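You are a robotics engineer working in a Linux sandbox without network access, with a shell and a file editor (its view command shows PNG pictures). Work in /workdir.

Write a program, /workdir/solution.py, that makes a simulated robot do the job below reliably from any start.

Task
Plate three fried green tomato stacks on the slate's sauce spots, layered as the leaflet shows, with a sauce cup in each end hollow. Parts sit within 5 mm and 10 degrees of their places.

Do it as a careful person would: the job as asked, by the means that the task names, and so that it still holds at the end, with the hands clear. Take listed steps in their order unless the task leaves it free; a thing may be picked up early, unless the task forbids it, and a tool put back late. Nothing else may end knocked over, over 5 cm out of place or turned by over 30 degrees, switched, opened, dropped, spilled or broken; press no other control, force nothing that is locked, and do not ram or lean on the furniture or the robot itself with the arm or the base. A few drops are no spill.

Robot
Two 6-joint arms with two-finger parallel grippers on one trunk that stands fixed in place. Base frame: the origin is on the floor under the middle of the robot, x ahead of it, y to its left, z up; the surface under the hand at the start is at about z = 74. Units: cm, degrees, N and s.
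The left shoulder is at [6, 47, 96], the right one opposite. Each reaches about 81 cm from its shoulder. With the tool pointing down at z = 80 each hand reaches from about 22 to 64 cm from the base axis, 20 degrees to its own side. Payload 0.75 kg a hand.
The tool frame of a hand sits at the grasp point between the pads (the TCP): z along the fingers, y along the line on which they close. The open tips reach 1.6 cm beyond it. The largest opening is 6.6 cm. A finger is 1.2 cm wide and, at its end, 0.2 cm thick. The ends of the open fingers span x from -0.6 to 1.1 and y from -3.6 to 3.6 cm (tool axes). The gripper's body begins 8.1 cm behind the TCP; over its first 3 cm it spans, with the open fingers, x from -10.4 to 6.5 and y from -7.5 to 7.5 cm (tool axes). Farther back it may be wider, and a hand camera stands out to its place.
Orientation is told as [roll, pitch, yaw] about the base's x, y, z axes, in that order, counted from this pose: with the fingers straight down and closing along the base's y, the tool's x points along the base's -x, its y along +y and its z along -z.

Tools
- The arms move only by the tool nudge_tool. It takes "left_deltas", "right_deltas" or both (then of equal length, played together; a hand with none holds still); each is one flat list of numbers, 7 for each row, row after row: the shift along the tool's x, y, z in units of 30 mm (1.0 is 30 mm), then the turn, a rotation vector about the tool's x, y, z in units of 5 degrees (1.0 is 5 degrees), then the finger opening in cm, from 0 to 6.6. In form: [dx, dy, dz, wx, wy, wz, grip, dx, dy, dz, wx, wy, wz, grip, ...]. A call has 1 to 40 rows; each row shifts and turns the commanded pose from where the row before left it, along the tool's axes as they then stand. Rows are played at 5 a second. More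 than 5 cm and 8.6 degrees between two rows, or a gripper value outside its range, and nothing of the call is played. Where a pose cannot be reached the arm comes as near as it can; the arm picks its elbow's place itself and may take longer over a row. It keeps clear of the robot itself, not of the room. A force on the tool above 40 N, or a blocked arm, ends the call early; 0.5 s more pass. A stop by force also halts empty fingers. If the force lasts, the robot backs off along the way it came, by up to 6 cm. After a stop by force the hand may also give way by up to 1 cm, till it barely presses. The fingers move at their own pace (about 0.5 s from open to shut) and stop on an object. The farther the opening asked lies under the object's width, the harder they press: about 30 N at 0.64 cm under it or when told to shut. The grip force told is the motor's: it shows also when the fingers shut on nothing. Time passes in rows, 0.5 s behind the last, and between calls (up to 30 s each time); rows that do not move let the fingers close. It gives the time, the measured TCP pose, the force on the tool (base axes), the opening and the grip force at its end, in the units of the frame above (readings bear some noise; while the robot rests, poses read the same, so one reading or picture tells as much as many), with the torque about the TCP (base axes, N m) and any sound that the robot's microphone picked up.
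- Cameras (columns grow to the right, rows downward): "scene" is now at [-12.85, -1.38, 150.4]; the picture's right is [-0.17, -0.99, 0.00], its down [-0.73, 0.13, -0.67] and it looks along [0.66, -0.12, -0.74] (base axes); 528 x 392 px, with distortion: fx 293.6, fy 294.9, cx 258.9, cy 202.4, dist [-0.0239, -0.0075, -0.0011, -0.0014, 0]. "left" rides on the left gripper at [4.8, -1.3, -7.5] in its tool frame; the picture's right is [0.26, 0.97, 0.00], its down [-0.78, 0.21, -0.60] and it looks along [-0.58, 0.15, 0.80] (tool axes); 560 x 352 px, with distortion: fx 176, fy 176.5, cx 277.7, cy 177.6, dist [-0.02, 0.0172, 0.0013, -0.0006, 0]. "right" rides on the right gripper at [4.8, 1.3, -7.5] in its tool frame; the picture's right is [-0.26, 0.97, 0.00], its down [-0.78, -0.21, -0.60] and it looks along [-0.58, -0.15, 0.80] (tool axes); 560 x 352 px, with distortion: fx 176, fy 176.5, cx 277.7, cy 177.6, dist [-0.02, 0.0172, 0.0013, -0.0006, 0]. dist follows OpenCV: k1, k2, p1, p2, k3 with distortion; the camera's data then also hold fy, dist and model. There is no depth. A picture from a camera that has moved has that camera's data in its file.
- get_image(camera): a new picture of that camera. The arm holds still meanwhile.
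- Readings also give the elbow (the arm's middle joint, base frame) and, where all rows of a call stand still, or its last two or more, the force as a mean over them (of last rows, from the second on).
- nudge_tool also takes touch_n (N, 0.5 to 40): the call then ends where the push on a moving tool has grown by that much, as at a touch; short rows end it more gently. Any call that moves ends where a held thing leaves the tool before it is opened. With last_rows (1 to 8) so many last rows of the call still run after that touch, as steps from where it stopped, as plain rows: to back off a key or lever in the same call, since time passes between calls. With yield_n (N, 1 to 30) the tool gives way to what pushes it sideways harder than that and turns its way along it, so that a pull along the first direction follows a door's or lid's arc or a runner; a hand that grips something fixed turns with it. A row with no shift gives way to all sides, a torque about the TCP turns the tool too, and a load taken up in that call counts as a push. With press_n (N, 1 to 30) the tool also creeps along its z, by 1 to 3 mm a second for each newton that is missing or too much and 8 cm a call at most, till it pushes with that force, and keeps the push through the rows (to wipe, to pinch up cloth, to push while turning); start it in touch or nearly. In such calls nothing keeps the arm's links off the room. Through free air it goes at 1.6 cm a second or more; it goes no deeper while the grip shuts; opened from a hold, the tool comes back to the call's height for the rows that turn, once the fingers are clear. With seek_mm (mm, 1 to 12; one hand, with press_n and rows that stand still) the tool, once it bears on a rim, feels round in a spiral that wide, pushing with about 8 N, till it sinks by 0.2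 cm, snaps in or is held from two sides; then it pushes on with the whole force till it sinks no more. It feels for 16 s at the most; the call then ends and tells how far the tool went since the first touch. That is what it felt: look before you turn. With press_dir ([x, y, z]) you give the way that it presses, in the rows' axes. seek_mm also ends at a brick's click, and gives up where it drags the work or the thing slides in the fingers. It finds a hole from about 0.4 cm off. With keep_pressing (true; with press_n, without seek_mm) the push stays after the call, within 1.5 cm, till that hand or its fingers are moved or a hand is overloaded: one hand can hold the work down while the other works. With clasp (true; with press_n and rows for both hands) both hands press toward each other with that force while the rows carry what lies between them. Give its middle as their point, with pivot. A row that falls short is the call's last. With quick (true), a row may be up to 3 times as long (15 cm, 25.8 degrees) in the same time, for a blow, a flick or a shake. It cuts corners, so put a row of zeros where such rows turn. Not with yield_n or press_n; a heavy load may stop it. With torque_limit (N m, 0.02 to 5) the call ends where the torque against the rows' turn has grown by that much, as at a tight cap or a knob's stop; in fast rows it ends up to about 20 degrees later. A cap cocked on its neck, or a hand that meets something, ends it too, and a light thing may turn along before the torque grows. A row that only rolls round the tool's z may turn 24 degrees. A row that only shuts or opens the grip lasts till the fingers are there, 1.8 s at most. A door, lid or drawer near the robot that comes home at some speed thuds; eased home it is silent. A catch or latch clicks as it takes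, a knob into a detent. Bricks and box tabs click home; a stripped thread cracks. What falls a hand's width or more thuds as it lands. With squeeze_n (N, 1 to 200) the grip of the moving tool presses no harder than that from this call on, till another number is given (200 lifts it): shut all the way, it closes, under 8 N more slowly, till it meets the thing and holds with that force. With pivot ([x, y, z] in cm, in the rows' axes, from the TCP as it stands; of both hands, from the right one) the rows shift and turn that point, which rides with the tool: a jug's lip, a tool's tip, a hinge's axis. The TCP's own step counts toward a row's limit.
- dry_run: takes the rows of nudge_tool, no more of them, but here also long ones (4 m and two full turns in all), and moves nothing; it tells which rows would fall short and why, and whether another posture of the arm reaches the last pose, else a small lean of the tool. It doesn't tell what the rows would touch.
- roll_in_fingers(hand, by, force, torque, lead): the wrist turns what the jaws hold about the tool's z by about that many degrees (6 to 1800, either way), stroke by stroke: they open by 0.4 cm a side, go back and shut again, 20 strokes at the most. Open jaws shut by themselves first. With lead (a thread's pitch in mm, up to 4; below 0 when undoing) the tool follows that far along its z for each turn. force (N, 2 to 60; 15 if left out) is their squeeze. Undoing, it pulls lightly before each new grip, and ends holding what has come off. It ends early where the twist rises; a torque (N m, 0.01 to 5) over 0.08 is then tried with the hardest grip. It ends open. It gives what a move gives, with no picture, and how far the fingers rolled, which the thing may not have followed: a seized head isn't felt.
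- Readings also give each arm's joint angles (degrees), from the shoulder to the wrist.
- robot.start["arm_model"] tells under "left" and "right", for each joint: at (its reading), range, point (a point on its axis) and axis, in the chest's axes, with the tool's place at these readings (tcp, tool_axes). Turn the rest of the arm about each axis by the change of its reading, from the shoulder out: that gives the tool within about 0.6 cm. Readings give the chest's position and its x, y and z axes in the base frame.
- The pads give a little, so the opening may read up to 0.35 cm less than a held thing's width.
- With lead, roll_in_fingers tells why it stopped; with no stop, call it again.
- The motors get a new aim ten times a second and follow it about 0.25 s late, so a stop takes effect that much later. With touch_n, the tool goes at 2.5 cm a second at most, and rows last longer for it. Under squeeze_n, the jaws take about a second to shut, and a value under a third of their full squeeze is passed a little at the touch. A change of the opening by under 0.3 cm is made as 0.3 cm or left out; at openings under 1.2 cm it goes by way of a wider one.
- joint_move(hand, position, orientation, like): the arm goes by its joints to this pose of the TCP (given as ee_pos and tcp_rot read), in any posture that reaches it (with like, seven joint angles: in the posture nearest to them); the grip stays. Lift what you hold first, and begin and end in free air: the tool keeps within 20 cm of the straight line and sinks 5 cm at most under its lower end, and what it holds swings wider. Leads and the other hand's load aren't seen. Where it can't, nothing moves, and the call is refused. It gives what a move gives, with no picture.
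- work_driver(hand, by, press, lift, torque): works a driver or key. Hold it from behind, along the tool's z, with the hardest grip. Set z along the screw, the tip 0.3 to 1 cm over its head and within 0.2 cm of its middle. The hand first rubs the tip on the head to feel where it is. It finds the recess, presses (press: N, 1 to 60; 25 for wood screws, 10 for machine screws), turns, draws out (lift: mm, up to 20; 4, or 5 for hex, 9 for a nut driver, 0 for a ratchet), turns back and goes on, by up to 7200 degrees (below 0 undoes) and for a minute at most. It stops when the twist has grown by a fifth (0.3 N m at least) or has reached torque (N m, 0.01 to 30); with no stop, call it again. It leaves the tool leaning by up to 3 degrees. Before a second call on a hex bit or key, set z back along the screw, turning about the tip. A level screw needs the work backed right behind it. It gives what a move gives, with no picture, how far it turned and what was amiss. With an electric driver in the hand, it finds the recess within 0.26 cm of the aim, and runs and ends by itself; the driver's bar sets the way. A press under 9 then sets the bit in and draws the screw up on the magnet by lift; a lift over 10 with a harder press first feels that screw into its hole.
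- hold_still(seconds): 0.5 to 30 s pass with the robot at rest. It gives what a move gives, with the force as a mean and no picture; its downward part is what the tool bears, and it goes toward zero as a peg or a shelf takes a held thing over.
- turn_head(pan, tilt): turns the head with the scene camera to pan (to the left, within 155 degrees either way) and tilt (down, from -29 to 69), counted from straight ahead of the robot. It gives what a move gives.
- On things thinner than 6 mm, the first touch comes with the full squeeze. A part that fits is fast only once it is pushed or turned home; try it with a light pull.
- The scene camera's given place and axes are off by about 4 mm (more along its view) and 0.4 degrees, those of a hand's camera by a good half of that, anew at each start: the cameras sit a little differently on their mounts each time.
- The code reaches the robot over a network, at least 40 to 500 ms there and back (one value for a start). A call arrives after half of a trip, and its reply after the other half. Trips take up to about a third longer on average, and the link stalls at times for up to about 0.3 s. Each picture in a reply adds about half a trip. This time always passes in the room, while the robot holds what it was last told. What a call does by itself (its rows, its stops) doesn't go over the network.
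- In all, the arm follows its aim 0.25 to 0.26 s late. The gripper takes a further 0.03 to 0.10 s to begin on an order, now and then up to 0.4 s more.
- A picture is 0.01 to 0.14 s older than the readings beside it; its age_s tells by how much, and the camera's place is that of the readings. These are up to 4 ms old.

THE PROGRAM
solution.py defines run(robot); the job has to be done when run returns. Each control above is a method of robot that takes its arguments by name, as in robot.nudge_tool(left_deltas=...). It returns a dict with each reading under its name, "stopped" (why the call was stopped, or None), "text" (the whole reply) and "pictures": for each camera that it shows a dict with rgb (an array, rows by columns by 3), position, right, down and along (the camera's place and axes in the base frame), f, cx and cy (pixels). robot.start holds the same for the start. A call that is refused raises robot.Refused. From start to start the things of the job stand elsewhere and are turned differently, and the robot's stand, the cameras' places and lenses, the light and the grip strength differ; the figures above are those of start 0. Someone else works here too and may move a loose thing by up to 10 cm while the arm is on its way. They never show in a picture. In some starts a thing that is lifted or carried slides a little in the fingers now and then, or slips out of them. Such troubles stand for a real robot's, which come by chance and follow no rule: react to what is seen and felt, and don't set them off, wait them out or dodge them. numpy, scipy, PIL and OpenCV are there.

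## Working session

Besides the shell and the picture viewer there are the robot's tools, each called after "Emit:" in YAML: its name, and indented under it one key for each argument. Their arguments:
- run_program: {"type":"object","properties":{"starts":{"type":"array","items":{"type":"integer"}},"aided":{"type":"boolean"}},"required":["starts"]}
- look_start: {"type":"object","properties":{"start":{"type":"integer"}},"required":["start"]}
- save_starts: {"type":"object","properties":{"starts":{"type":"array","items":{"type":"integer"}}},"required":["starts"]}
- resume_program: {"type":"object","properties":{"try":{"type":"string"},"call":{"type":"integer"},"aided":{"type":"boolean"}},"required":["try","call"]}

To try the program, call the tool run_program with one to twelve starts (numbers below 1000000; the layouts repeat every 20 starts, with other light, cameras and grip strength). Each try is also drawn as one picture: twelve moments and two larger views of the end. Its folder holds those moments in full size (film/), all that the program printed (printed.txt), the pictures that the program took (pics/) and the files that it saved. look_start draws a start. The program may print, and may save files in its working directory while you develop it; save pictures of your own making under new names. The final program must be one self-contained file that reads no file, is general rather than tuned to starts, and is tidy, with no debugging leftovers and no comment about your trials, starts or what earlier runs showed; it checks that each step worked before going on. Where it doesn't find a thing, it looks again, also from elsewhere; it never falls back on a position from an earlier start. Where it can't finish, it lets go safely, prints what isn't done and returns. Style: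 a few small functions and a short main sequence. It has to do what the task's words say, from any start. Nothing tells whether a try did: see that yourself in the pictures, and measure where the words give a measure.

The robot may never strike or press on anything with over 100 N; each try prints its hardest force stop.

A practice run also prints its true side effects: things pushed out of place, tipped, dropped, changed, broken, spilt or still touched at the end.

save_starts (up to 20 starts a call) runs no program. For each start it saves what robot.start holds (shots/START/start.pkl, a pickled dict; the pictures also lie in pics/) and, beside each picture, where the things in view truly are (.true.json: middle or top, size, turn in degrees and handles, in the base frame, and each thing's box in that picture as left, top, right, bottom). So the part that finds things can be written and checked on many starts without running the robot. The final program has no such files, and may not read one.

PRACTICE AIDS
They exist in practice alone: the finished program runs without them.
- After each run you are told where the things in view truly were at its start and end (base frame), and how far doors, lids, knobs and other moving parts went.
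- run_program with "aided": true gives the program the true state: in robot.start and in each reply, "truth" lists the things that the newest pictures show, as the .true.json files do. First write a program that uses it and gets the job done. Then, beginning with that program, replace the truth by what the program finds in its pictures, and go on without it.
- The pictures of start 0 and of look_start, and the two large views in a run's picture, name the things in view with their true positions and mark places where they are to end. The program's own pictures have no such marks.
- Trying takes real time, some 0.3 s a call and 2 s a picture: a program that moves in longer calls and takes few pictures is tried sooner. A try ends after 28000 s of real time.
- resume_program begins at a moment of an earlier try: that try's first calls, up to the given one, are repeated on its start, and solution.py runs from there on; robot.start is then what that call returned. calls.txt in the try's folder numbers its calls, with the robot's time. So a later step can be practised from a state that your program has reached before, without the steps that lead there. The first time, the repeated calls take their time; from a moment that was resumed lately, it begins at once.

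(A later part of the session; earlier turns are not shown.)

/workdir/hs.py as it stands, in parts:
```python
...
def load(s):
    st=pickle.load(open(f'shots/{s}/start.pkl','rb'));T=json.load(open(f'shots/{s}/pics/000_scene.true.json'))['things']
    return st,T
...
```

```bash
cd /workdir && cat src/e_plan.py src/f_work.py src/z_dev.py
```

```text
# ---------------------------------------------------------------- choosing grips and ways

LEANS = (0, 8, 14, 20, 25, 30)
YAWS = range(-85, 86, 5)
Move = namedtuple("Move", "cost arm part grip seat drop place")


def nominal_hold(kind, R):
    """A gripped part's pose in the frame of a hand with this attitude."""
    up, point = R.T @ UP, np.array([0.4, 0, 1.6 - 0.8 * kind.tips])
    return Pose(point - (kind.tips + (point - FINGER_CORNERS[1]) @ up) * up, R.T)


def open_for(kind):
    return min(2 * kind.radius + 1.4, WIDEST)


def hand_points(opening):
    """Points on the fingers and on the gripper's body, and the gap that each should keep."""
    finger = np.array([(x, out, 1.6 - back) for back in (0, 0.8, 2, 3.5, 5)
                       for x in (0.9 + 0.19 * back, -0.37 * back) for out in (0, 0.2 + 0.43 * back)])
    body = [(x, y, -8.1) for x in (-10.4, -5, 1, 6.5) for y in (-7.5, -3, 3, 7.5)] + [(6.3, y, -6) for y in (-2.8, 0, 2.8)]
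    points = np.vstack([*both_fingers(finger, opening), body])
    return points, np.where(points[:, 2] > -5, 0.35, 0.7)


class Site:
    """A spot where a part is taken or set down, with the obstacles round it."""

    def __init__(self, heights, kind, pose):
        self.kind, self.pose = kind, pose
        near = norm((GRID - pose.p)[..., :2]) < 18
        levels = pose.p[2] + kind.tips + 0.1 + np.arange(0, 15, 0.5)
        self.obstacles = cKDTree(np.vstack([GRID[near & (heights > z)] + z * UP for z in levels] + [np.zeros((1, 3))]))

    def best_attitude(self, arm, lean):
        """The cost and the attitude of the best grip with this lean."""
        points, gaps = hand_points(open_for(self.kind))
        options = [(np.inf, None)]
        for R in (attitude(yaw, lean) for yaw in YAWS):
            hand = self.pose @ nominal_hold(self.kind, R).inverse()
            cost = arm.strain(hand)
            if cost < np.inf:
                crowding = np.exp(-self.obstacles.query(hand.apply(points), distance_upper_bound=4)[0] / gaps)
                options.append((cost + 15 * crowding.max() + 2 * crowding.sum(), R))
        return min(options, key=lambda option: option[0])


def best_move(arm, sources, target, place):
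    """The best way for one arm to take a part from one of the sources to the target."""
    moves = [Move(np.inf, arm, None, None, None, None, place)]
    for lean in LEANS:
        cost, drop = target.best_attitude(arm, lean)
        for part, site in sources if cost < np.inf else ():
            more, grip = site.best_attitude(arm, lean)
            moves.append(Move(cost + more + (lean / 20) ** 2, arm, part, grip, target.pose, drop, place))
    return min(moves, key=lambda move: move.cost)


def free_spots(table, kind, arms):
    """A few spots of bare table with room for a part, best within reach of these arms first."""
    room = CELL * ndimage.distance_transform_edt(table.bare & (table.heights() == TABLE)) - kind.radius
    edge = CELL * np.cumsum(table.bare, 0) - kind.radius
    span = np.max([norm((GRID - arm.shoulder)[..., :2]) for arm in arms], 0)
    cost = np.maximum(span - 52, 0) / 5 + 8 * np.exp(-room / 0.8) + 8 * np.exp(-edge / 1.5)
    cost += np.maximum(40 - span, 0) + 99 * (room < 0.8)
    for _ in range(3):
        cell = np.unravel_index(cost.argmin(), cost.shape)
        if cost[cell] < 99:
            yield Site(table.heights(), kind, upright(GRID[cell] + TABLE * UP))
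        cost[norm(GRID - GRID[cell]) < 4] += 99


def plan(table, arms, place, kind):
    """The next move toward filling a place: straight there, or to a spot where the other arm takes over."""
    sources = [(part, Site(table.heights(part), kind, part.pose)) for part in table.loose if part.kind is kind]
    target = Site(table.heights(), kind, table.seat(place))
    best = min((best_move(arm, sources, target, place) for arm in arms), key=lambda move: move.cost)
    handed_over = any(norm(part.pose.p - spot) < 2 for part, _ in sources for spot in table.relays)
    if best.cost > (np.inf if handed_over and best.part else 8):
        for spot, (giver, taker) in product(free_spots(table, kind, arms), (arms, arms[::-1])):
            onward = best_move(taker, [(None, spot)], target, place)
            if onward.cost < best.cost:
                first = best_move(giver, sources, spot, None)
                best = min(best, first._replace(cost=first.cost + onward.cost + 3), key=lambda move: move.cost)
    if best.part is None:
        raise Setback(f"no {kind.name} is in sight and in reach")
    return best


def route(arm, table, end, margin):
    """Poses that lead the hand to the end, low but clear of everything, and not over the piles."""
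    heights = ndimage.maximum_filter(table.heights(), 7)
    points = hand_points(arm.opening)[0]
    if arm.load:
        points = np.vstack([points, arm.load.pose.apply(part_corners(arm.load.kind)[:24:2])])
    line, options = [arm.pose, *between(arm.pose, end, 2.0 if arm.load else 3.5)], []
    way = np.linspace(0, 1, len(line))
    length = way * norm((end.p - arm.pose.p)[:2])
    for bow in (0, -5, -10, -15, 5):
        poses = [pose.shifted([bow * np.sin(np.pi * t), 0, 0]) for pose, t in zip(line, way)]
        hands = np.array([pose.apply(points) for pose in poses])
        lack = (heights[cell_of(hands)] + margin - hands[..., 2]).max(1)
        rise = np.maximum((lack - 0.7 * abs(length - length[:, None])).max(1), 0)
        poses = [pose.shifted(up * UP) for pose, up in zip(poses, rise)]
        over_piles = sum(norm((pose.p - table.seat(place).p)[:2]) < 6 for pose in poses if arm.load
                         for place, pile in enumerate(table.piles) if pile and norm((end.p - table.seat(place).p)[:2]) > 4)
        strain = max(min(arm.strain(pose), 50) for pose in poses)
        options.append((abs(bow) / 8 + rise.mean() + strain + over_piles, poses))
    poses = min(options, key=lambda option: option[0])[1]
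    return poses[1:] + between(poses[-1], end, 1.5)


# ---------------------------------------------------------------- taking and placing

def park(arm, table):
    """Take the hand to its own side, out of the head camera's view."""
    lean = np.degrees(np.arcsin(norm(arm.pose.R[:2, 2]))) if arm.load else 0
    rest = Pose(np.array([28, 55.0 * arm.side, 99]), attitude(0, lean))
    if norm(arm.pose.p - rest.p) < 4:
        return
    if arm.command is not None:
        arm.follow(route(arm, table, rest, 3))
    arm.jump(rest)


def sight_slate(arm, table, view, span=1.5, yaws=(0,)):
    """Correct the hand's pose by where its camera sees the slate."""
    hand, whole = arm.pose, slate_shape(table.tops())

    def shape(eye):
        points, tangents, weights = whole(eye)
        return points, tangents, weights * (norm(points - eye) < 32)

    starts = []
    for yaw in yaws:
        turned = Pose(hand.p, about(2, yaw)) @ table.slate.shifted(-hand.p)
        shift, score = search(view, shape, turned, lattice((span, span, 0), 0.25), 2.0)
        starts.append((score, [*shift, 0, 0, np.radians(yaw)]))
    seen, support = fit(view, shape, table.slate, hand.p, (1, 1, 0.6, 2, 2, 4), (10, 8, 6, 4, 3, 2, 2), max(starts)[1])
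    if support < 0.6:
        raise Setback("the slate is not where it was")
    arm.correct(table.slate @ seen.inverse() @ hand)
    view.camera = arm.pose @ arm.mount


def sight_part(view, part, span, depth=0.3, tilt=1.5):
    """A part's pose as a hand camera sees it, within span of where it is thought to be."""
    shape, top = part_shape(part.kind), part.pose.apply(part.kind.height * UP)
    steps, ray = lattice((span, span, depth), 0.15), unit(top - view.camera.p)
    shift = search(view, shape, part.pose, steps * [1, 1, 0] + steps[:, 2:] * ray / abs(ray[2]), 1.5)[0]
    spread = (span, span, depth, tilt, tilt, 0.01)
    pose, support = fit(view, shape, part.pose, top, spread, (4, 3, 2, 2, 2), np.r_[shift, 0, 0, 0])
    if support < 0.6:
        raise Setback(f"the {part.kind.name} is not where it was expected")
    return Part(part.kind, pose)


def sight_load(arm, view):
    """Check that the part is still held, measure how it sits in the fingers, and mask it."""
    kind = arm.load.kind
    if arm.opening < 1.5 * kind.radius:
        raise Setback(f"the {kind.name} is not in the fingers")
    seen = sight_part(view, Part(kind, arm.pose @ arm.load.pose), 0.45, 0.3, 2.5)
    arm.load = Part(kind, arm.pose.inverse() @ seen.pose)
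    view.cover(seen.pose.apply(part_corners(kind)))


def calibrate(arm, table):
    """Find how the hand lies off its readings, by looking at the nearer end of the slate."""
    spot = min((table.seat(place).p for place in (1, 3)), key=lambda p: norm(p - arm.shoulder))
    site = Site(table.heights(), FRIED, upright(spot + 8 * UP))
    R = min((site.best_attitude(arm, lean) for lean in LEANS[1:]), key=lambda option: option[0])[1]
    arm.follow(route(arm, table, site.pose @ nominal_hold(FRIED, R).inverse(), 5))
    sight_slate(arm, table, arm.look(), 3, range(-9, 10, 3))
    arm.calibrated = True


def pick(arm, table, part, R):
    """Close in on a part by sight, grip it gently and lift it."""
    kind, hold = part.kind, nominal_hold(part.kind, R)
    clear = kind.height - kind.tips
    arm.grip = open_for(kind)
    arm.follow(route(arm, table, part.pose.shifted((clear + 4) * UP) @ hold.inverse(), 3))
    part = sight_part(arm.look(), part, 2.5, 0.45)
    for _ in range(3):
        goal = part.pose.shifted((clear + 0.8) * UP) @ hold.inverse()
        arm.go(goal)
        part = sight_part(arm.look(), Part(kind, upright(part.pose.p)), 0.9)
        goal = part.pose.shifted((clear + 0.5) * UP) @ hold.inverse()
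        if norm((goal.p - arm.pose.p)[:2]) < 0.8:
            break
    arm.trim(goal, hold.p, 0.15, 0.3, 0.6)
    goal = part.pose @ hold.inverse()
    arm.go(goal.shifted(0.1 * UP), 0.7)
    if not arm.trim(goal, hold.p, 0.2, 0.15, 0.12):
        raise Setback(f"the fingers do not get round the {kind.name}")
    arm.set_grip(0, squeeze_n=kind.squeeze)
    if abs(arm.opening - 2 * kind.radius + 0.2) > 0.7:
        raise Setback(f"the fingers missed the {kind.name}")
    arm.load = Part(kind, hold)
    arm.go(arm.pose.shifted((clear + 1.5) * UP))


def put(arm, table, seat, R, on_slate):
    """Carry the part over its seat, lower it by sight and let go. Returns it as it then lies."""
    kind = arm.load.kind
    arm.load = Part(kind, nominal_hold(kind, R))
    sight_load(arm, arm.look())
    arm.follow(route(arm, table, seat.shifted(2.2 * UP) @ arm.load.pose.inverse(), 1.8))
    for height in (0.7, 0.6, 0.6, 0.6) if on_slate else ():
        view = arm.look()
        sight_load(arm, view)
        sight_slate(arm, table, view)
        miss = (arm.pose @ arm.load.pose).p - seat.p
        if norm(miss[:2]) < 0.5 and miss[2] < 1.2:
            break
        arm.go(seat.shifted(height * UP) @ arm.load.pose.inverse())
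    goal, base = seat @ arm.load.pose.inverse(), arm.load.pose.p
    if on_slate:
        arm.trim(goal.shifted(0.5 * UP), base, 0.1, 0.15, 0.4)
        arm.trim(goal, base, 0.12, 0.15, 0.15)
    else:
        arm.go(goal, 0.7)
        arm.trim(goal, base, 0.8, 0.4, 0.15)
    left = Part(kind, upright(np.r_[arm.pose.apply(base)[:2], seat.p[2]]))
    arm.load = None
    arm.set_grip(open_for(kind))
    arm.go(arm.pose.shifted((kind.height - kind.tips + 1.5) * UP))
    return left


def check(arm, table, place, part):
    """Look at a part on the slate; returns it as it lies."""
    table.piles[place].append(part.kind)
    view = arm.look()
    try:
        sight_slate(arm, table, view)
    finally:
        table.piles[place].pop()
    return sight_part(view, part, 0.9, 0.15)


def carry_out(move, table):
    arm, part, R = move.arm, move.part, move.grip
    table.loose = [other for other in table.loose if other is not part]
    for attempt in range(3):
        pick(arm, table, part, R)
        part = put(arm, table, move.seat, move.drop, move.place is not None)
        if move.place is None:
            table.relays.append(part.pose.p)
            table.last_seen[part.kind] = [other.pose.p for other in table.loose if other.kind is part.kind] + [part.pose.p]
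            return
        part, R = check(arm, table, move.place, part), move.drop
        if norm((part.pose.p - move.seat.p)[:2]) < 0.3 + 0.05 * attempt:
            break
    table.piles[move.place].append(part.kind)


def next_place(table, arms):
    """The place to fill next: within the leaflet's current step, the one farthest from the supply."""
    layer = next(step for step in RECIPE if table.missing()[0] in step.items()
                 and (len(step) == 2 or RECIPE[len(table.piles[table.missing()[0][0]])] is step))
    todo = [(place, kind) for place, kind in table.missing()[:3] if (place, kind) in layer.items()]
    side = 1 if todo[0][1] in (FRIED, *CUPS) else -1
    return min(todo, key=lambda item: side * table.seat(item[0]).p[1])


def run(robot):
    table, arms = Table(robot), [Arm(robot, "left"), Arm(robot, "right")]
    robot.turn_head(pan=0, tilt=50)
    setbacks = 0
    while table.missing() and setbacks < 4:
        try:
            for arm in arms:
                park(arm, table)
            table.look()
            for arm in arms:
                if not arm.calibrated:
                    calibrate(arm, table)
                    park(arm, table)
            carry_out(plan(table, arms, *next_place(table, arms)), table)
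        except Setback as setback:
            print("Setback:", setback)
            setbacks += 1
            for arm in arms:
                if arm.load or arm.grip == 0:
                    arm.load = None
                    arm.set_grip(WIDEST)
                    arm.go(arm.pose.shifted(3 * UP))
    for arm in arms:
        park(arm, table)
    print("Not done:" if table.missing() else "Done.", *(f"{kind.name} at place {place};" for place, kind in table.missing()))


# ================= development logging =================
import pickle as _pk, traceback as _tb, time as _time, os as _os
np.set_printoptions(precision=2, suppress=True, linewidth=220)
_L = open('dev.txt', 'w'); _REC = []; _S = dict(n=0, t=0, truth=None, view=None, pic=0)
def _log(*a): print(f"[{_S['n']} {_S['t']:.0f}]", *a, file=_L, flush=True)
class _Robot:
    def __init__(s, r): s._r = r; s.start = r.start; s.Refused = r.Refused
    def __getattr__(s, k):
        f = getattr(s._r, k)
        def g(**kw):
            _S['n'] += 1
            r = f(**kw); _S['t'] = r.get('time_s', _S['t'])
            if r.get('truth'): _S['truth'] = r['truth']
            if k == 'get_image':
                for p in r['pictures'].values(): p['_n'] = _S['n']
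            if r.get('stopped') or 'short' in r['text'] or 'sound' in r['text'] or 'thud' in r['text']: _log('TEXT', k, r['text'][:400].replace('\n', ' | '))
            return r
        return g
def _meta(v): return dict(pic={k: x for k, x in v.picture.items() if k != 'rgb'}, cam=tuple(v.camera), clear=np.packbits(v.clear > .5), shape=v.clear.shape)
_fit = fit
def fit(view, shape, guess, pivot, spread, reaches, start=(0, 0, 0, 0, 0, 0)):
    pose, sup = _fit(view, shape, guess, pivot, spread, reaches, start)
    _S['sup'] = sup
    X, T, w = posed_outline(view, shape, pose)
    _REC.append(dict(what='draw', n=view.picture.get('_n'), uv=view.project(X[w > 0]).astype(np.float32), sup=sup))
    return pose, sup
def _tilt(R): return np.degrees(R[:2, 2])
def _true(kind, p):
    T = [t for t in _S['truth'] or [] if kind.name.split()[0] in t['name']]
    if not T: return ''
    t = min(T, key=lambda t: norm(t['centre'][:2] - p[:2])); return f"true {t['centre'][:2]} z{t['foot_top_z'][0]} tilt{t['tilt']}"
_sp = sight_part
def sight_part(view, part, *a, **k):
    _REC.append(dict(what='part', view=_meta(view), kind=part.kind.name, pose=tuple(part.pose), a=a, k=k, truth=_S['truth']))
    try: r = _sp(view, part, *a, **k)
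    except Setback: _log('   part FAIL', part.kind.name, part.pose.p, 'sup', round(_S['sup'], 2)); raise
    _REC[-1]['out'] = tuple(r.pose)
    _log('   part', part.kind.name, r.pose.p, 'd_mm', (r.pose.p - part.pose.p) * 10, 'tilt', _tilt(r.pose.R), 'sup', round(_S['sup'], 2), _true(part.kind, r.pose.p))
    return r
_ss = sight_slate
def sight_slate(arm, table, view, *a, **k):
    _REC.append(dict(what='slate', view=_meta(view), slate=tuple(table.slate), tops=table.tops(), hand=tuple(arm.pose), a=a, k=k))
    o = arm.offset.copy()
    try: r = _ss(arm, table, view, *a, **k)
    finally: _log('   slate off', arm.offset, 'd_mm', (arm.offset - o) * 10, 'twist', np.degrees(turn_vector(arm.twist)), 'sup', round(_S['sup'], 2))
    return r
_sl = sight_load
def sight_load(arm, view):
    r = _sl(arm, view); _log('   load', arm.load.pose.p, 'axis', np.degrees(arm.load.pose.R[:2, 2]), 'w', arm.opening); return r
_trim = Arm.trim
def _t(self, goal, point, *a):
    n = _S['n']; e0 = (self.pose.apply(point) - goal.apply(point)) * 10; r = _trim(self, goal, point, *a)
    _log('   trim', e0, '->', (self.pose.apply(point) - goal.apply(point)) * 10, 'calls', _S['n'] - n, r, 'rot', np.degrees(turn_vector(self.pose.R @ goal.R.T))); return r
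Arm.trim = _t
_drive = Arm.drive
def _d(self, targets):
    q0, c0 = self.solve(self.pose)[0], self.command.copy(); _drive(self, targets)
    _REC.append(dict(what='drive', arm=self.name, n=_S['n'], q0=q0, c0=c0, targets=np.array(targets), q=self.solve(self.pose)[0], c=self.command.copy(), load=bool(self.load)))
Arm.drive = _d
_sg = Arm.set_grip
def _g(self, opening, **k):
    p = self.pose.p; _sg(self, opening, **k); _log('   grip', round(opening, 1), '->', self.opening, 'moved', (self.pose.p - p) * 10)
Arm.set_grip = _g
_co = carry_out
def _ang(R): return round(np.degrees(np.arctan2(-R[1, 0], -R[0, 0])))
def carry_out(move, table):
    _log('MOVE', move.part.kind.name, move.arm.name, move.part.pose.p, '->', move.place, move.seat.p, 'lean', round(np.degrees(np.arcsin(norm(move.grip[:2, 2])))), 'yaws', _ang(move.grip), _ang(move.drop), 'cost', round(move.cost, 1))
    return _co(move, table)
_ck = check
def check(arm, table, place, part):
    r = _ck(arm, table, place, part); e = table.slate.inverse().apply(r.pose.p)[:2] - PLACES[place, :2]; tr = ''
    T = [t for t in _S['truth'] or [] if part.kind.name.split()[0] in t['name']]; sl = [t for t in _S['truth'] or [] if 'slate' in t['name']]
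    if T and sl:
        t = min(T, key=lambda t: norm(np.r_[t['centre'][:2], t['foot_top_z'][0]] - r.pose.p)); tr = ((np.array(t['centre']) - sl[0]['centre']) @ about(2, sl[0]['yaw']) - PLACES[place])[:2] * 10
    _log('CHECK', part.kind.name, place, 'err_mm', e * 10, 'true', tr); return r
_look = Table.look
def _lk(self):
    _look(self); _log('LOOK', len(self.loose), 'of', len(self.missing()), 'slate', self.slate.p)
    _REC.append(dict(what='look', n=_S['n'], loose=[(p.kind.name, p.pose.p) for p in self.loose], slate=tuple(self.slate), piles=[[k.name for k in p] for p in self.piles], truth=_S['truth']))
Table.look = _lk
_si = Setback.__init__
def _sinit(self, *a): _si(self, *a); _log('SETBACK', *a)
Setback.__init__ = _sinit
_run = run
def run(robot):
    try: _run(_Robot(robot))
    except Exception: _log(_tb.format_exc()); print(_tb.format_exc()[-600:])
    finally: _pk.dump(_REC, open('rec.pkl', 'wb'))
```

```bash
cd /workdir && cat e3.py lib.py ov.py && ls runs runs/010* runs/009* | head -80 && cat runs/009*/dev.txt | head -150
```

```text
np.set_printoptions(precision=2, suppress=True, linewidth=220)
def run(robot):
    f=open('dev.txt','w');A=Arm(robot,'right');B=Arm(robot,'left')
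    B.jump(Pose(np.array([28,55.,99]),attitude(0,0)))
    goal=Pose(np.array([44,3.,84]),attitude(53,25));A.jump(goal.shifted(5*UP));A.go(goal)
    def show(tag): print(tag,A.solve(A.pose)[0]-A.command,(A.pose.p-goal.p)*10,np.array(A.posture),file=f)
    show('go')
    for k in range(3):A.note(robot.hold_still(seconds=1));show('hold')
    for k in range(8):A.play([A.command]);show('zero')
    for k in range(3):A.play([A.command]*8);show('zero8')
    for k in range(3):B.play([B.command]);A.note(robot.hold_still(seconds=.5));show('other')
    A.play([A.solve(A.pose)[0]-A.lag.mean(0)]);show('centre')
    for k in range(10):A.play([A.command]);show('zero')
    for k in range(6):A.note(robot.nudge_tool(right_deltas=[0,0,0,0,0,0,5.+1.6*(k%2)]));show('grip')
    r=robot.get_image(camera='right');print(r['taken'],r['text'],file=f);print(robot.hold_still(seconds=.5)['text'],file=f);f.close()
import glob as _g
exec(''.join(open(f).read() for f in sorted(_g.glob('/workdir/src/[a-y]_*.py'))))
import pickle,json,time,sys
np.set_printoptions(precision=2,suppress=True,linewidth=200)
class Fake:
    def __init__(s,pic): s.pic=pic
    def get_image(s,camera): return {'pictures':{'scene':s.pic}}
def drawmap(t,pic,s=1):
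    v=View(pic,camera_pose(pic));im=np.uint8(from_above(v,v.rgb,75.3)[:,:,::-1]).copy()
    h=cv2.applyColorMap(np.uint8(np.clip((t.heights()-74)*50,0,255)),cv2.COLORMAP_JET);h[t.bare&(t.heights()==74)]=255
    for p in t.loose:
        c=cell_of(p.pose.p);cv2.circle(im,(int(c[1]),int(c[0])),int(p.kind.radius/CELL)+2,(0,0,0),1)
    return cv2.resize(np.hstack([im[::-1,::-1],h[::-1,::-1]]),None,fx=s,fy=s)
DBG=[]
# overlay sheet: python3 ov.py run "[call numbers]" cols scale [crop]
import pickle,sys,cv2,glob,numpy as np
run=glob.glob(f'runs/{sys.argv[1]}*')[0];ns=eval(sys.argv[2]);cols=int(sys.argv[3]);s=float(sys.argv[4]);crop=eval(sys.argv[5]) if len(sys.argv)>5 else (0,352,0,560)
R=pickle.load(open(run+'/rec.pkl','rb')) if glob.glob(run+'/rec.pkl') else [];ims=[]
for n in ns:
    f=glob.glob(f'{run}/pics/{n:03d}_*.png')
    if not f:continue
    im=cv2.resize(cv2.imread(f[0]),None,fx=s,fy=s,interpolation=cv2.INTER_CUBIC)
    for k,r in enumerate([r for r in R if r['what']=='draw' and r['n']==n]):
        for u in r['uv']:
            if abs(u).max()<2000:cv2.circle(im,tuple(np.int32(((u+.5)*s-.5)*16)),12,[(0,255,0),(255,255,0),(255,0,255)][k%3],-1,cv2.LINE_AA,4)
    im=im[int(crop[0]*s):int(crop[1]*s),int(crop[2]*s):int(crop[3]*s)].copy();cv2.putText(im,str(n),(5,20),0,.7,(0,255,255),2);ims.append(im)
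while len(ims)%cols:ims.append(ims[0]*0)
cv2.imwrite('v/z.png',np.vstack([np.hstack(ims[k:k+cols]) for k in range(0,len(ims),cols)]))
runs:
002_start1
003_start0
004_start0
005_start0
005_start5
006_start0
006_start11
006_start8
006_start9
008_start9
009_start9
010_start9

runs/009_start9:
calls.txt
dev.txt
film
film.png
pics
printed.txt
rec.pkl
solution.py

runs/010_start9:
calls.txt
dev.txt
film
film.png
pics
printed.txt
solution.py
[4 6] LOOK 17 of 17 slate [45.21  5.33 74.  ]
[6 11]    slate off [ 0.27  0.42 -0.13] d_mm [ 2.73  4.18 -1.33] twist [-0.55  1.2   0.61] sup 1.0
[10 21]    slate off [ 0.39 -0.36  0.17] d_mm [ 3.89 -3.63  1.66] twist [-2.63  1.35  2.44] sup 0.99
[12 27] MOVE fried tomato left [43.4  35.2  74.37] -> 3 [46.   -4.13 75.56] lean 25 yaws 45 -50 cost 3.5
[14 30]    part fried tomato [43.25 34.82 74.03] d_mm [-1.48 -3.8  -3.39] tilt [0.57 1.03] sup 0.92 true [43.4, 35.0] z74.4 tilt0
[16 33]    part fried tomato [43.26 34.97 74.  ] d_mm [ 0.06  1.54 -0.28] tilt [0.66 1.28] sup 0.89 true [43.4, 35.0] z74.4 tilt0
[17 34]    trim [-1.11 -1.64  3.1 ] -> [0.55 0.02 0.52] calls 1 True rot [ 0.39 -0.73  1.1 ]
[18 36]    trim [-0.42  0.21  0.69] -> [-0.42  0.21  0.69] calls 0 True rot [-0.14  0.02  0.38]
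[19 38]    grip 0 -> 5.26 moved [ 0.6 -0.1 -0.7]
[21 40]    part fried tomato [43.36 35.2  76.69] d_mm [ 1.46  2.11 -1.  ] tilt [0.12 1.65] sup 0.74 true [43.3, 35.0] z77.1 tilt0
[21 40]    load [0.52 0.05 2.21] axis [-23.95   0.35] w 5.26
[23 46]    part fried tomato [45.79 -4.06 77.43] d_mm [-0.06 -0.28 -0.06] tilt [ 0.84 -0.41] sup 0.82 true [45.5, -4.0] z77.4 tilt2
[23 46]    load [0.5  0.02 2.22] axis [-24.14   0.71] w 5.26
[23 46]    slate off [ 0.37  0.37 -0.3 ] d_mm [ 0.98 -0.46 -1.71] twist [-0.58  1.35  0.77] sup 0.97
[25 47]    part fried tomato [45.93 -4.08 75.9 ] d_mm [ 0.55 -0.37 -0.22] tilt [-0.23  0.02] sup 0.78 true [45.5, -4.0] z76.1 tilt1
[25 47]    load [0.45 0.04 2.27] axis [-23.8    0.39] w 5.26
[25 47]    slate off [ 0.4   0.34 -0.33] d_mm [ 0.25 -0.31 -0.22] twist [-0.5   1.37  0.78] sup 0.99
[28 51]    trim [-0.47  0.25 -1.81] -> [-0.03  0.41  1.53] calls 3 True rot [0.8  0.17 0.69]
[29 52]    trim [-0.03  0.41  6.53] -> [-0.23  0.42 -0.99] calls 1 True rot [ 0.06 -0.35  0.65]
[30 53]    grip 6.6 -> 6.6 moved [ 0.4  0.7 -0.4]
[32 55]    slate off [ 0.4   0.39 -0.31] d_mm [0.03 0.46 0.14] twist [-0.64  1.36  0.74] sup 0.98
[32 55]    part fried tomato [45.65 -3.8  75.55] d_mm [-3.28  2.88 -0.11] tilt [ 0.21 -0.42] sup 0.92 true [45.4, -3.9] z75.6 tilt0
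[32 55] CHECK fried tomato 3 err_mm [-3.57 -3.23] true [-4.   -3.95]
[34 57]    part fried tomato [45.66 -3.77 75.62] d_mm [0.06 0.31 0.69] tilt [ 0.2  -0.68] sup 0.84 true [45.4, -3.9] z75.6 tilt0
[36 58]    part fried tomato [45.67 -3.77 75.55] d_mm [ 0.1   0.07 -0.65] tilt [ 0.31 -0.47] sup 0.92 true [45.4, -3.9] z75.6 tilt0
[37 60]    trim [1.14 2.07 1.53] -> [0.19 0.41 0.8 ] calls 1 True rot [0.32 0.25 0.52]
[38 62]    trim [ 0.1   0.05 -0.09] -> [ 0.1   0.05 -0.09] calls 0 True rot [ 0.21 -0.09 -0.1 ]
[39 64]    grip 0 -> 5.3 moved [-0.7  0.4 -2.7]
[41 66]    part fried tomato [45.72 -3.83 77.29] d_mm [ 2.25 -2.44  1.22] tilt [0.18 0.72] sup 0.83 true [45.3, -3.8] z77.5 tilt0
[41 66]    load [0.36 0.02 2.04] axis [-22.57   0.62] w 5.3
[43 68]    part fried tomato [45.96 -4.06 77.63] d_mm [ 0.15 -0.12 -0.14] tilt [-0.06 -0.13] sup 0.83 true [45.6, -4.1] z77.8 tilt1
[43 68]    load [0.34 0.02 2.06] axis [-22.3    0.74] w 5.3
[43 68]    slate off [ 0.41  0.38 -0.3 ] d_mm [ 0.07 -0.11  0.16] twist [-0.58  1.39  0.74] sup 0.98
[45 69]    part fried tomato [46.09 -4.33 76.58] d_mm [0.07 0.72 0.75] tilt [-1.33 -0.21] sup 0.8 true [45.7, -4.4] z76.7 tilt1
[45 69]    load [0.36 0.07 1.97] axis [-22.29  -0.54] w 5.3
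[45 69]    slate off [ 0.38  0.36 -0.3 ] d_mm [-0.26 -0.15 -0.05] twist [-0.55  1.4   0.73] sup 0.99
[50 75]    trim [ 0.58 -2.14  5.14] -> [-0.55  0.73 -0.68] calls 5 True rot [ 0.07 -0.4   2.39]
[51 76]    trim [-0.55  0.73  4.32] -> [-0.79  0.74 -1.22] calls 1 True rot [-0.45 -0.87  2.19]
[52 79]    grip 6.6 -> 6.6 moved [-0.5 -0.9  0.4]
[54 80]    slate off [ 0.39  0.35 -0.33] d_mm [ 0.13 -0.07 -0.25] twist [-0.66  1.38  0.74] sup 0.99
[54 80]    part fried tomato [45.73 -3.99 75.55] d_mm [-1.91  0.7  -0.1 ] tilt [ 0.38 -0.29] sup 0.92 true [45.5, -4.1] z75.6 tilt0
[54 80] CHECK fried tomato 3 err_mm [-1.66 -2.57] true [-1.92 -3.12]
[57 87] LOOK 16 of 16 slate [45.21  5.33 74.  ]
[57 87] MOVE fried tomato left [37.   35.1  74.37] -> 2 [45.21  5.33 75.56] lean 0 yaws -40 0 cost 0.9
[59 91]    part fried tomato [37.19 35.23 74.1 ] d_mm [ 1.85  1.31 -2.69] tilt [-0.02  0.05] sup 1.0 true [36.8, 35.0] z74.4 tilt0
[61 93]    part fried tomato [37.14 35.23 74.05] d_mm [-0.41 -0.06 -0.49] tilt [ 0.06 -0.04] sup 0.96 true [36.8, 35.0] z74.4 tilt0
[61 93]    trim [0.38 0.   4.81] -> [0.38 0.   4.81] calls 0 True rot [-0.07 -0.11 -0.33]
[63 96]    trim [0.98 0.16 1.81] -> [0.05 0.48 0.41] calls 1 True rot [-0.   -0.12 -0.14]
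[64 99]    grip 0 -> 5.28 moved [-0.6  0.6 -0.4]
[66 100]    part fried tomato [37.62 35.18 76.97] d_mm [ 1.24 -1.17 -1.07] tilt [-1.38  0.31] sup 0.76 true [37.2, 35.0] z77.3 tilt1
[66 100]    load [ 0.23 -0.01  2.01] axis [ 0.67 -0.12] w 5.26
[68 105]    part fried tomato [45.18  5.34 77.55] d_mm [ 0.1   0.05 -0.14] tilt [-0.51 -0.58] sup 0.83 true [44.9, 5.4] z77.8 tilt2
[68 105]    load [ 0.22 -0.01  2.02] axis [ 1.13 -0.47] w 5.26
[68 105]    slate off [ 0.37  0.47 -0.08] d_mm [-0.23  1.19  2.43] twist [-1.5   0.49  0.48] sup 0.97
[70 107]    part fried tomato [45.32  5.13 76.43] d_mm [ 0.04 -0.   -0.03] tilt [-0.44  0.17] sup 0.83 true [45.0, 5.0] z76.6 tilt0
[70 107]    load [ 0.22 -0.01  2.02] axis [ 1.11 -0.82] w 5.26
[70 107]    slate off [ 0.37  0.45 -0.07] d_mm [-0.04 -0.2   0.17] twist [-1.53  0.5   0.51] sup 0.96
[72 109]    trim [ 1.02 -2.26  3.9 ] -> [-0.26 -0.5  -1.06] calls 2 True rot [ 0.14  0.07 -0.21]
[73 111]    trim [-0.26 -0.5   3.94] -> [-0.72  0.56 -0.46] calls 1 True rot [ 0.04 -0.03 -0.21]
[74 112]    grip 6.6 -> 6.56 moved [ 0.2 -0.3 -0.7]
[76 114]    slate off [ 0.34  0.47 -0.11] d_mm [-0.23  0.16 -0.45] twist [-1.52  0.54  0.49] sup 0.96
[76 114]    part fried tomato [45.09  5.37 75.58] d_mm [-0.55 -0.18  0.19] tilt [-0.51  0.25] sup 0.79 true [44.8, 5.3] z75.6 tilt0
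[76 114] CHECK fried tomato 2 err_mm [-0.49 -1.24] true [-1.17 -1.91]
[79 119] LOOK 15 of 15 slate [45.21  5.33 74.  ]
[79 119] MOVE fried tomato left [43.4  44.2  74.37] -> 1 [44.43 14.8  75.56] lean 0 yaws 45 -50 cost 0.7
[81 123]    part fried tomato [43.73 44.33 74.36] d_mm [ 3.35  1.25 -0.14] tilt [-0.18 -0.53] sup 0.96 true [43.4, 44.0] z74.4 tilt0
[83 125]    part fried tomato [43.76 44.38 74.25] d_mm [ 0.24  0.56 -1.06] tilt [-0.01 -0.2 ] sup 0.85 true [43.4, 44.0] z74.4 tilt0
[83 125]    trim [ 0.95 -0.45  5.04] -> [ 0.95 -0.45  5.04] calls 0 True rot [ 0.42 -0.39 -0.03]
[85 128]    trim [ 0.3  -0.16  1.68] -> [-0.86 -0.3  -0.11] calls 1 True rot [0.07 0.34 0.8 ]
[86 131]    grip 0 -> 5.19 moved [ 0.9  0.2 -0.4]
[88 132]    part fried tomato [44.18 44.3  77.04] d_mm [ 1.24  0.34 -0.87] tilt [-1.64 -0.92] sup 0.72 true [43.8, 43.9] z77.2 tilt1
[88 132]    load [ 0.29 -0.07  1.99] axis [1.53 0.1 ] w 5.19
[90 137]    part fried tomato [44.42 14.88 77.78] d_mm [ 0.26 -0.06 -0.21] tilt [-0.7   0.02] sup 0.78 true [44.2, 14.8] z77.9 tilt3
[90 137]    load [ 0.27 -0.05  2.01] axis [ 2.04 -0.34] w 5.19
[90 137]    slate off [ 0.33  0.41 -0.09] d_mm [-0.1  -0.63  0.25] twist [-0.35  1.41  0.61] sup 0.99
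[92 139]    part fried tomato [44.36 14.89 76.22] d_mm [0.39 0.11 0.02] tilt [1.04 0.18] sup 0.71 true [44.1, 14.8] z76.4 tilt2
[92 139]    load [ 0.25 -0.01  2.01] axis [1.51 0.55] w 5.19
[92 139]    slate off [ 0.34  0.4  -0.08] d_mm [ 0.04 -0.04  0.11] twist [-0.28  1.46  0.65] sup 0.99
[95 142]    trim [-0.66  0.82  1.74] -> [ 0.31 -0.04  0.19] calls 3 True rot [-0.1   0.8  -0.06]
[96 144]    trim [ 0.31 -0.04  5.19] -> [-0.44  0.52 -1.14] calls 1 True rot [-0.49  0.34  0.14]
[97 145]    grip 6.6 -> 6.6 moved [-0.2  0.  -0.6]
[99 147]    slate off [ 0.35  0.4  -0.1 ] d_mm [ 0.09 -0.02 -0.21] twist [-0.28  1.49  0.57] sup 0.98
[99 147]    part fried tomato [44.31 14.91 75.53] d_mm [-0.76  0.57 -0.25] tilt [-0.38  0.07] sup 0.85 true [44.1, 14.8] z75.6 tilt0
[99 147] CHECK fried tomato 1 err_mm [-1.19 -1.1 ] true [-1.42 -0.6 ]
[102 152] LOOK 14 of 14 slate [45.21  5.33 74.  ]
[102 152] MOVE mozzarella right [ 31.6  -35.7   74.37] -> None [30.  0. 74.] lean 0 yaws -65 75 cost 5.7
[104 157]    part mozzarella [ 32.06 -35.5   74.36] d_mm [ 4.61  2.03 -0.05] tilt [-0.54 -0.12] sup 1.0 true [31.2, -35.4] z74.4 tilt0
[106 159]    part mozzarella [ 31.79 -35.49  74.33] d_mm [-2.73  0.04 -0.39] tilt [-0.91 -0.2 ] sup 0.93 true [31.2, -35.4] z74.4 tilt0
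[107 160]    trim [3.16 1.03 4.24] -> [ 0.5  -1.03 -0.  ] calls 1 True rot [-0.27  0.81  0.83]
[109 163]    trim [1.33 0.3  1.67] -> [1.54 0.55 1.18] calls 1 True rot [-0.11 -0.35 -0.14]
[110 165]    grip 0 -> 4.82 moved [ 0.5  0.7 -0.6]
[112 166]    part mozzarella [ 32.34 -35.04  77.05] d_mm [-0.07 -0.43 -0.54] tilt [-3.43 -1.26] sup 0.94 true [31.9, -34.9] z77.0 tilt1
[112 166]    load [ 0.36 -0.03  1.9 ] axis [ 0.29 -1.41] w 4.82
[114 173]    trim [-0.64 -1.55 -2.62] -> [-0.64 -1.55 -2.62] calls 0 True rot [-0.37 -0.07  0.11]
[115 175]    grip 6.3 -> 6.29 moved [-0.1 -0.2 -0.4]
[119 182] LOOK 14 of 14 slate [45.21  5.33 74.  ]
[119 182] MOVE mozzarella left [29.81 -0.2  74.  ] -> 1 [44.43 14.8  76.92] lean 0 yaws -60 -35 cost 0.0
[121 187]    part mozzarella [29.63 -0.3  73.82] d_mm [-1.79 -1.01 -1.79] tilt [ 0.14 -0.09] sup 0.89 true [29.6, -0.2] z74.0 tilt0
[123 189]    part mozzarella [29.68 -0.29 73.8 ] d_mm [ 0.53  0.06 -0.16] tilt [-0.04  0.29] sup 1.0 true [29.6, -0.2] z74.0 tilt0
[124 191]    trim [-2.   -0.01  1.7 ] -> [ 0.54 -0.39  0.97] calls 1 True rot [ 0.3  -0.4   0.13]
[125 192]    trim [-1.26  0.24 -0.6 ] -> [-1.26  0.24 -0.6 ] calls 0 True rot [ 0.34  0.32 -0.38]
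[126 194]    grip 0 -> 4.82 moved [-0.5 -0.6 -0.6]
[128 196]    part mozzarella [29.57 -0.29 75.7 ] d_mm [ 0.96 -1.09  0.13] tilt [0.27 0.82] sup 0.93 true [29.4, -0.2] z75.9 tilt0
[128 196]    load [0.26 0.03 1.84] axis [1.17 0.34] w 4.8
[130 199]    part mozzarella [44.46 14.89 79.05] d_mm [ 0.05 -0.06 -0.06] tilt [-0.19  0.46] sup 0.9 true [44.2, 14.8] z79.2 tilt1
[130 199]    load [0.25 0.03 1.84] axis [1.69 0.56] w 4.8
[130 199]    slate off [ 0.34  0.41 -0.11] d_mm [-0.06  0.07 -0.14] twist [-0.77  1.26  0.56] sup 0.98
[132 201]    part mozzarella [44.53 14.71 77.68] d_mm [ 0.06 -0.04 -0.09] tilt [-0.29  0.46] sup 0.93 true [44.2, 14.6] z77.9 tilt1
[132 201]    load [0.24 0.03 1.85] axis [1.89 0.69] w 4.8
[132 201]    slate off [ 0.33  0.41 -0.07] d_mm [-0.06  0.08  0.42] twist [-0.76  1.27  0.58] sup 0.98
[135 205]    trim [ 1.01 -0.83  3.04] -> [ 0.54 -0.76  0.18] calls 3 True rot [-0.43 -0.2  -0.1 ]
[136 206]    trim [ 0.54 -0.76  5.18] -> [ 0.91 -0.95  1.25] calls 1 True rot [-0.77 -0.7  -0.4 ]
[137 208]    grip 6.3 -> 6.29 moved [-1.   1.  -1.8]
[139 209]    slate off [ 0.33  0.41 -0.12] d_mm [-0.06  0.   -0.49] twist [-0.74  1.3   0.55] sup 0.99
[139 209]    part mozzarella [44.31 14.82 76.87] d_mm [-2.06  1.19 -0.47] tilt [-0.11 -0.01] sup 0.95 true [44.1, 14.7] z77.0 tilt0
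[139 209] CHECK mozzarella 1 err_mm [-0.33 -1.13] true [-0.42 -0.69]
[142 214] LOOK 13 of 13 slate [45.21  5.33 74.  ]
[142 214] MOVE ham right [ 40.3  -23.    74.37] -> 2 [45.21  5.33 76.92] lean 25 yaws -85 60 cost 3.0
[144 219]    part ham [ 41.35 -22.83  74.3 ] d_mm [10.5   1.68 -0.66] tilt [-2.04 -0.39] sup 0.97 true [40.1, -22.9] z74.4 tilt0
[146 221]    part ham [ 41.04 -22.86  74.24] d_mm [-3.1  -0.25 -0.63] tilt [-3.14 -0.69] sup 0.98 true [40.1, -22.9] z74.4 tilt0
[147 222]    trim [3.24 3.13 2.78] -> [ 0.62 -0.3  -0.32] calls 1 True rot [-0.44  0.09 -2.24]
[150 226]    trim [0.45 0.6  1.37] -> [0.96 0.25 1.08] calls 2 True rot [-0.2  -0.26  0.73]
[151 228]    grip 0 -> 5.04 moved [ 1.3 -0.2 -0.2]
[153 230]    part ham [ 41.   -22.86  76.49] d_mm [-0.27  0.31 -0.21] tilt [-4.65 -0.76] sup 0.95 true [40.3, -23.0] z76.5 tilt1
[153 230]    load [ 0.71 -0.02  1.99] axis [-24.39  -1.74] w 4.84
[155 236]    part ham [45.08  5.21 78.79] d_mm [ 0.06  0.17 -0.37] tilt [0.76 0.03] sup 0.9 true [45.0, 5.0] z78.9 tilt1
[155 236]    load [ 0.71 -0.02  2.03] axis [-24.23  -2.39] w 4.91
[155 236]    slate off [ 0.65 -0.44  0.14] d_mm [ 2.57 -0.76 -0.27] twist [-2.38  1.05  3.09] sup 0.98
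[157 237]    part ham [45.25  5.43 77.56] d_mm [ 0.15  0.21 -0.21] tilt [-0.06 -0.45] sup 0.94 true [44.9, 5.3] z77.8 tilt0
[157 237]    load [ 0.7  -0.02  2.06] axis [-23.99  -2.62] w 4.91
[157 237]    slate off [ 0.68 -0.45  0.12] d_mm [ 0.3  -0.13 -0.17] twist [-2.36  1.07  3.16] sup 0.97
[158 239]    trim [0.67 0.83 1.23] -> [0.44 1.   0.88] calls 1 True rot [ 0.13 -0.09  0.29]
[159 240]    trim [0.44 1.   5.88] -> [-0.62 -1.04 -1.21] calls 1 True rot [-0.06 -0.5   0.97]
[160 241]    grip 6.5 -> 6.51 moved [-0.7 -1.1 -3.2]
[162 243]    slate off [ 0.65 -0.48  0.14] d_mm [-0.23 -0.28  0.15] twist [-2.39  1.07  3.18] sup 0.99
[162 243]    part ham [44.61  5.26 76.89] d_mm [-5.37  0.27 -0.29] tilt [0.14 0.33] sup 0.98 true [44.4, 5.2] z77.0 tilt0
[162 243] CHECK ham 2 err_mm [ 0.27 -6.04] true [-0.52 -5.98]
[164 244]    part ham [44.65  5.2  76.83] d_mm [ 0.38 -0.61 -0.57] tilt [0.16 0.32] sup 1.0 true [44.4, 5.2] z77.0 tilt0
[166 246]    part ham [44.64  5.16 76.85] d_mm [-0.16 -0.37  0.19] tilt [0.22 0.32] sup 0.98 true [44.4, 5.2] z77.0 tilt0
[166 246]    trim [ 0.43 -0.57  2.16] -> [ 0.43 -0.57  2.16] calls 0 True rot [ 0.02 -0.12  0.18]
[175 258]    trim [0.73 1.18 1.24] -> [-0.29 -0.68  1.41] calls 8 False rot [-0.7   0.12 -0.53]
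[175 258] SETBACK the fingers do not get round the ham
[178 264] LOOK 12 of 13 slate [45.21  5.33 74.  ]
[178 264] SETBACK no ham is in sight and in reach
[179 264] LOOK 12 of 13 slate [45.21  5.33 74.  ]
[179 264] SETBACK no ham is in sight and in reach
[180 264] LOOK 12 of 13 slate [45.21  5.33 74.  ]
[180 264] SETBACK no ham is in sight and in reach
```

View /workdir/start0/pics/000_scene.png

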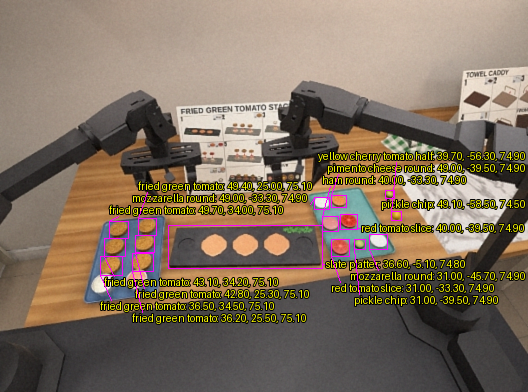

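```bash
cd /workdir && cat runs/010*/dev.txt | head -40 | cut -c1-150; cat > lagfit.py <<'E'
import pickle,glob,sys,numpy as np
np.set_printoptions(precision=2,suppress=True,linewidth=200)
for f in sorted(glob.glob(f'runs/{sys.argv[1]}*/rec.pkl')):
    R=[r for r in pickle.load(open(f,'rb')) if r['what']=='drive']
    for j in (1,2):
      for arm in ('left','right'):
        for sgn in (-1,1):
            X=[]
            for r in R:
                if r['arm']!=arm: continue
                T=np.vstack([r['q0'],r['targets']]);d=np.diff(T[:,j]);d=d[abs(d)>.05]
                if len(d)==0 or np.sign(d[-1])!=sgn: continue
                k=len(d)
                while k>0 and np.sign(d[k-1])==sgn:k-=1
                run=abs(d[k:].sum())
                if run<.5: continue
                q=np.radians(r['q']);X.append((30.6*np.cos(q[1]),30*np.cos(q[1]+q[2]),run,abs(d[-1]),r['q'][j]-r['c'][j]))
            X=np.array(X)
            if len(X)>3:
                print(j,arm,sgn,len(X),'mean',X[:,-1].mean().round(2),'sd',X[:,-1].std().round(2))
                if j==1 and arm=='left':print(X[np.argsort(X[:,0]+X[:,1])].T)
E
python3 lagfit.py 009
```

```text
go [ 0.23  0.39 -0.23 -0.49  0.54  0.66] [-0.5 -0.5 -2.1] [52.8 47.3  0.  62.2 -0.1 45.8 -0.1]
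hold [ 0.26  0.36 -0.05 -0.64  0.49  0.79] [-0.8 -1.1 -2.8] [52.8 47.4  0.  62.3 -0.1 45.8 -0.1]
hold [ 0.23  0.44 -0.03 -0.63  0.39  0.76] [-0.6 -1.2 -3.7] [52.8 47.4  0.  62.3 -0.1 45.7 -0.1]
hold [ 0.25  0.45  0.07 -0.64  0.38  0.78] [-1.  -1.5 -4.4] [52.8 47.4  0.  62.4 -0.1 45.7 -0.1]
zero [ 0.24  0.46  0.12 -0.63  0.32  0.77] [-1.  -1.6 -4.8] [52.8 47.4  0.  62.4 -0.1 45.7 -0.1]
zero [ 0.22  0.5   0.12 -0.62  0.29  0.74] [-0.8 -1.7 -5.1] [52.8 47.5  0.  62.4 -0.1 45.7 -0.1]
zero [ 0.21  0.57  0.03 -0.62  0.4   0.73] [-0.8 -1.8 -5.5] [52.8 47.5  0.  62.5 -0.2 45.7 -0.1]
zero [ 0.21  0.55  0.09 -0.62  0.36  0.74] [-0.9 -1.9 -5.6] [52.8 47.5  0.  62.5 -0.2 45.7 -0.1]
zero [ 0.21  0.55  0.14 -0.61  0.31  0.73] [-0.9 -2.  -5.9] [52.8 47.5  0.  62.5 -0.2 45.6 -0.1]
zero [ 0.18  0.54  0.23 -0.32  0.13  0.5 ] [-1.2 -1.6 -6.1] [52.7 47.5  0.  62.5  0.  45.5 -0.2]
zero [ 0.17  0.62  0.19 -0.31  0.19  0.48] [-1.2 -1.8 -6.8] [52.7 47.6  0.  62.6  0.1 45.5 -0.2]
zero [ 0.18  0.61  0.3  -0.38  0.09  0.63] [-1.3 -2.  -7.2] [52.7 47.6  0.  62.6  0.1 45.5 -0.2]
zero8 [ 0.16  0.64  0.32 -0.36  0.15  0.6 ] [-1.3 -2.4 -7.7] [52.7 47.6  0.  62.7  0.1 45.4 -0.2]
zero8 [ 0.14  0.61  0.51 -0.35 -0.02  0.57] [-1.4 -2.8 -8.4] [52.7 47.6  0.  62.7  0.1 45.4 -0.2]
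zero8 [ 0.13  0.64  0.52 -0.35  0.04  0.56] [-1.5 -3.1 -8.9] [52.7 47.7  0.  62.8  0.1 45.4 -0.2]
other [ 0.13  0.65  0.6  -0.35 -0.04  0.56] [-1.6 -3.2 -9.3] [52.7 47.7  0.  62.8  0.1 45.4 -0.2]
other [ 0.12  0.7   0.54 -0.34  0.06  0.55] [-1.6 -3.4 -9.7] [52.7 47.7  0.  62.8  0.1 45.4 -0.2]
other [ 0.11  0.72  0.59 -0.34 -0.01  0.54] [ -1.6  -3.5 -10.1] [52.7 47.7  0.  62.9  0.1 45.4 -0.2]
centre [-0.    1.5   0.27  0.24  0.11 -0.1 ] [ -2.   -3.5 -10.4] [52.7 47.7  0.  62.9  0.3 45.5 -0.3]
zero [-0.01  1.53  0.23  0.24  0.22 -0.1 ] [ -2.1  -3.7 -10.6] [52.7 47.7  0.  62.9  0.3 45.4 -0.3]
zero [-0.02  1.52  0.27  0.24  0.19 -0.11] [ -2.1  -3.8 -10.7] [52.7 47.7  0.  63.   0.3 45.4 -0.3]
zero [-0.02  1.52  0.24  0.25  0.22 -0.12] [ -2.   -3.8 -10.6] [52.6 47.7  0.  63.   0.3 45.4 -0.3]
zero [-0.03  1.45  0.42  0.25  0.02 -0.13] [ -2.   -3.9 -10.6] [52.6 47.7  0.  63.   0.3 45.4 -0.3]
zero [-0.04  1.45  0.39  0.26  0.04 -0.14] [ -1.9  -3.9 -10.5] [52.6 47.7  0.  63.   0.3 45.4 -0.3]
zero [-0.04  1.45  0.39  0.26  0.04 -0.14] [ -1.9  -3.9 -10.5] [52.6 47.7  0.  63.   0.3 45.4 -0.3]
zero [-0.04  1.44  0.38  0.26  0.06 -0.14] [ -1.9  -3.9 -10.4] [52.6 47.7  0.  63.   0.3 45.4 -0.3]
zero [-0.05  1.46  0.36  0.26  0.07 -0.15] [ -1.8  -3.9 -10.4] [52.6 47.7  0.  63.   0.3 45.4 -0.3]
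zero [-0.03  1.45  0.35  0.2   0.08 -0.  ] [ -1.8  -3.9 -10.3] [52.6 47.7  0.  63.   0.3 45.4 -0.3]
zero [-0.03  1.45  0.35  0.2   0.08 -0.  ] [ -1.8  -3.9 -10.3] [52.6 47.7  0.  63.   0.3 45.4 -0.3]
grip [-0.05  1.41  0.4   0.12 -0.13 -0.06] [-1.2 -3.7 -9.9] [52.6 47.7  0.  63.   0.2 45.2 -0.3]
grip [-0.05  1.39  0.44  0.27 -0.15 -0.16] [-1.5 -3.6 -9.9] [52.6 47.7  0.  63.   0.3 45.2 -0.3]
grip [-0.02  1.39  0.43 -0.12  0.16  0.05] [ -1.6  -4.7 -10.3] [52.6 47.7  0.  63.   0.  45.5 -0.2]
grip [-0.02  1.41  0.4  -0.34  0.17  0.11] [ -1.1  -5.  -10.3] [52.6 47.7  0.  63.  -0.2 45.5 -0.1]
grip [-0.04  1.37  0.45 -0.19  0.16 -0.02] [ -1.3  -5.  -10.2] [52.6 47.6  0.  63.  -0.2 45.5 -0.1]
grip [-0.02  1.41  0.33 -0.26  0.34  0.15] [ -1.4  -5.  -10.1] [52.6 47.6  0.  63.  -0.2 45.6 -0.1]
 taken
time_s: 55.7
left_ee_pos: [27.92, 54.95, 98.61]
left_tcp_rot: [-0.4, 1.0, 0.2]
left_contact_force: [2.6, 0.3, -1.2]
1 left -1 15 mean 2.38 sd 0.8
[[-7.52 -7.34 -7.35 -7.11 14.61 17.51 17.26 23.8  23.91 24.27 26.42 27.77 27.79 27.93 28.14]
 [29.41 29.38 29.4  29.36 18.46 18.14 20.16 26.42 26.45 26.1  26.59 27.85 28.01 28.07 28.81]
 [65.13 54.47 63.46 78.6   4.3   4.14  3.81  2.35  8.39  2.68  2.48  2.53  2.5   2.5   2.23]
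 [ 1.5   1.04  1.39  1.01  1.41  1.36  1.24  1.15  0.09  0.87  1.21  0.81  0.8   0.8   0.7 ]
 [ 1.14  1.16  1.22  1.19  2.22  2.2   2.35  2.6   2.79  2.88  3.09  3.24  3.36  3.27  3.03]]
1 left 1 25 mean 0.25 sd 0.21
[[12.5  16.76 15.35 19.4  18.47 18.23 15.93 15.49 17.65 18.9  20.51 24.5  24.95 24.58 26.92 25.55 26.52 28.15 28.08 27.81 27.91 28.01 28.31 28.17 28.43]
 [20.45 16.32 17.74 16.3  17.3  17.56 19.87 21.56 19.64 18.44 26.88 26.13 25.71 26.32 26.05 27.44 26.52 27.49 27.59 27.91 28.03 28.23 28.04 28.88 28.7 ]
 [37.57  3.29  6.2   2.2   0.6   5.29 44.01 42.5   4.99  2.98 51.83  1.88  1.33 19.54  1.25 70.44  3.27  1.3   0.52  1.67 31.39  0.94  1.44 38.23  1.6 ]
 [ 5.47  1.11  1.61  0.74  0.6   1.36  7.07  5.81  1.71  1.01  5.51  0.95  0.68  2.38  0.64  6.64  1.14  0.45  0.52  0.86  3.54  0.94  0.73  4.38  0.82]
 [-0.15  0.1   0.1   0.15  0.15  0.11  0.16  0.24  0.16  0.18 -0.13  0.31  0.08  0.1   0.59  0.31  0.38  0.51  0.48  0.59  0.43  0.5   0.39  0.53  0.04]]
1 right -1 6 mean 2.2 sd 0.81
1 right 1 16 mean 0.34 sd 0.26
2 left -1 22 mean 0.91 sd 0.2
2 left 1 14 mean -0.09 sd 0.24
2 right -1 10 mean 0.68 sd 0.2
2 right 1 5 mean -0.16 sd 0.33
```

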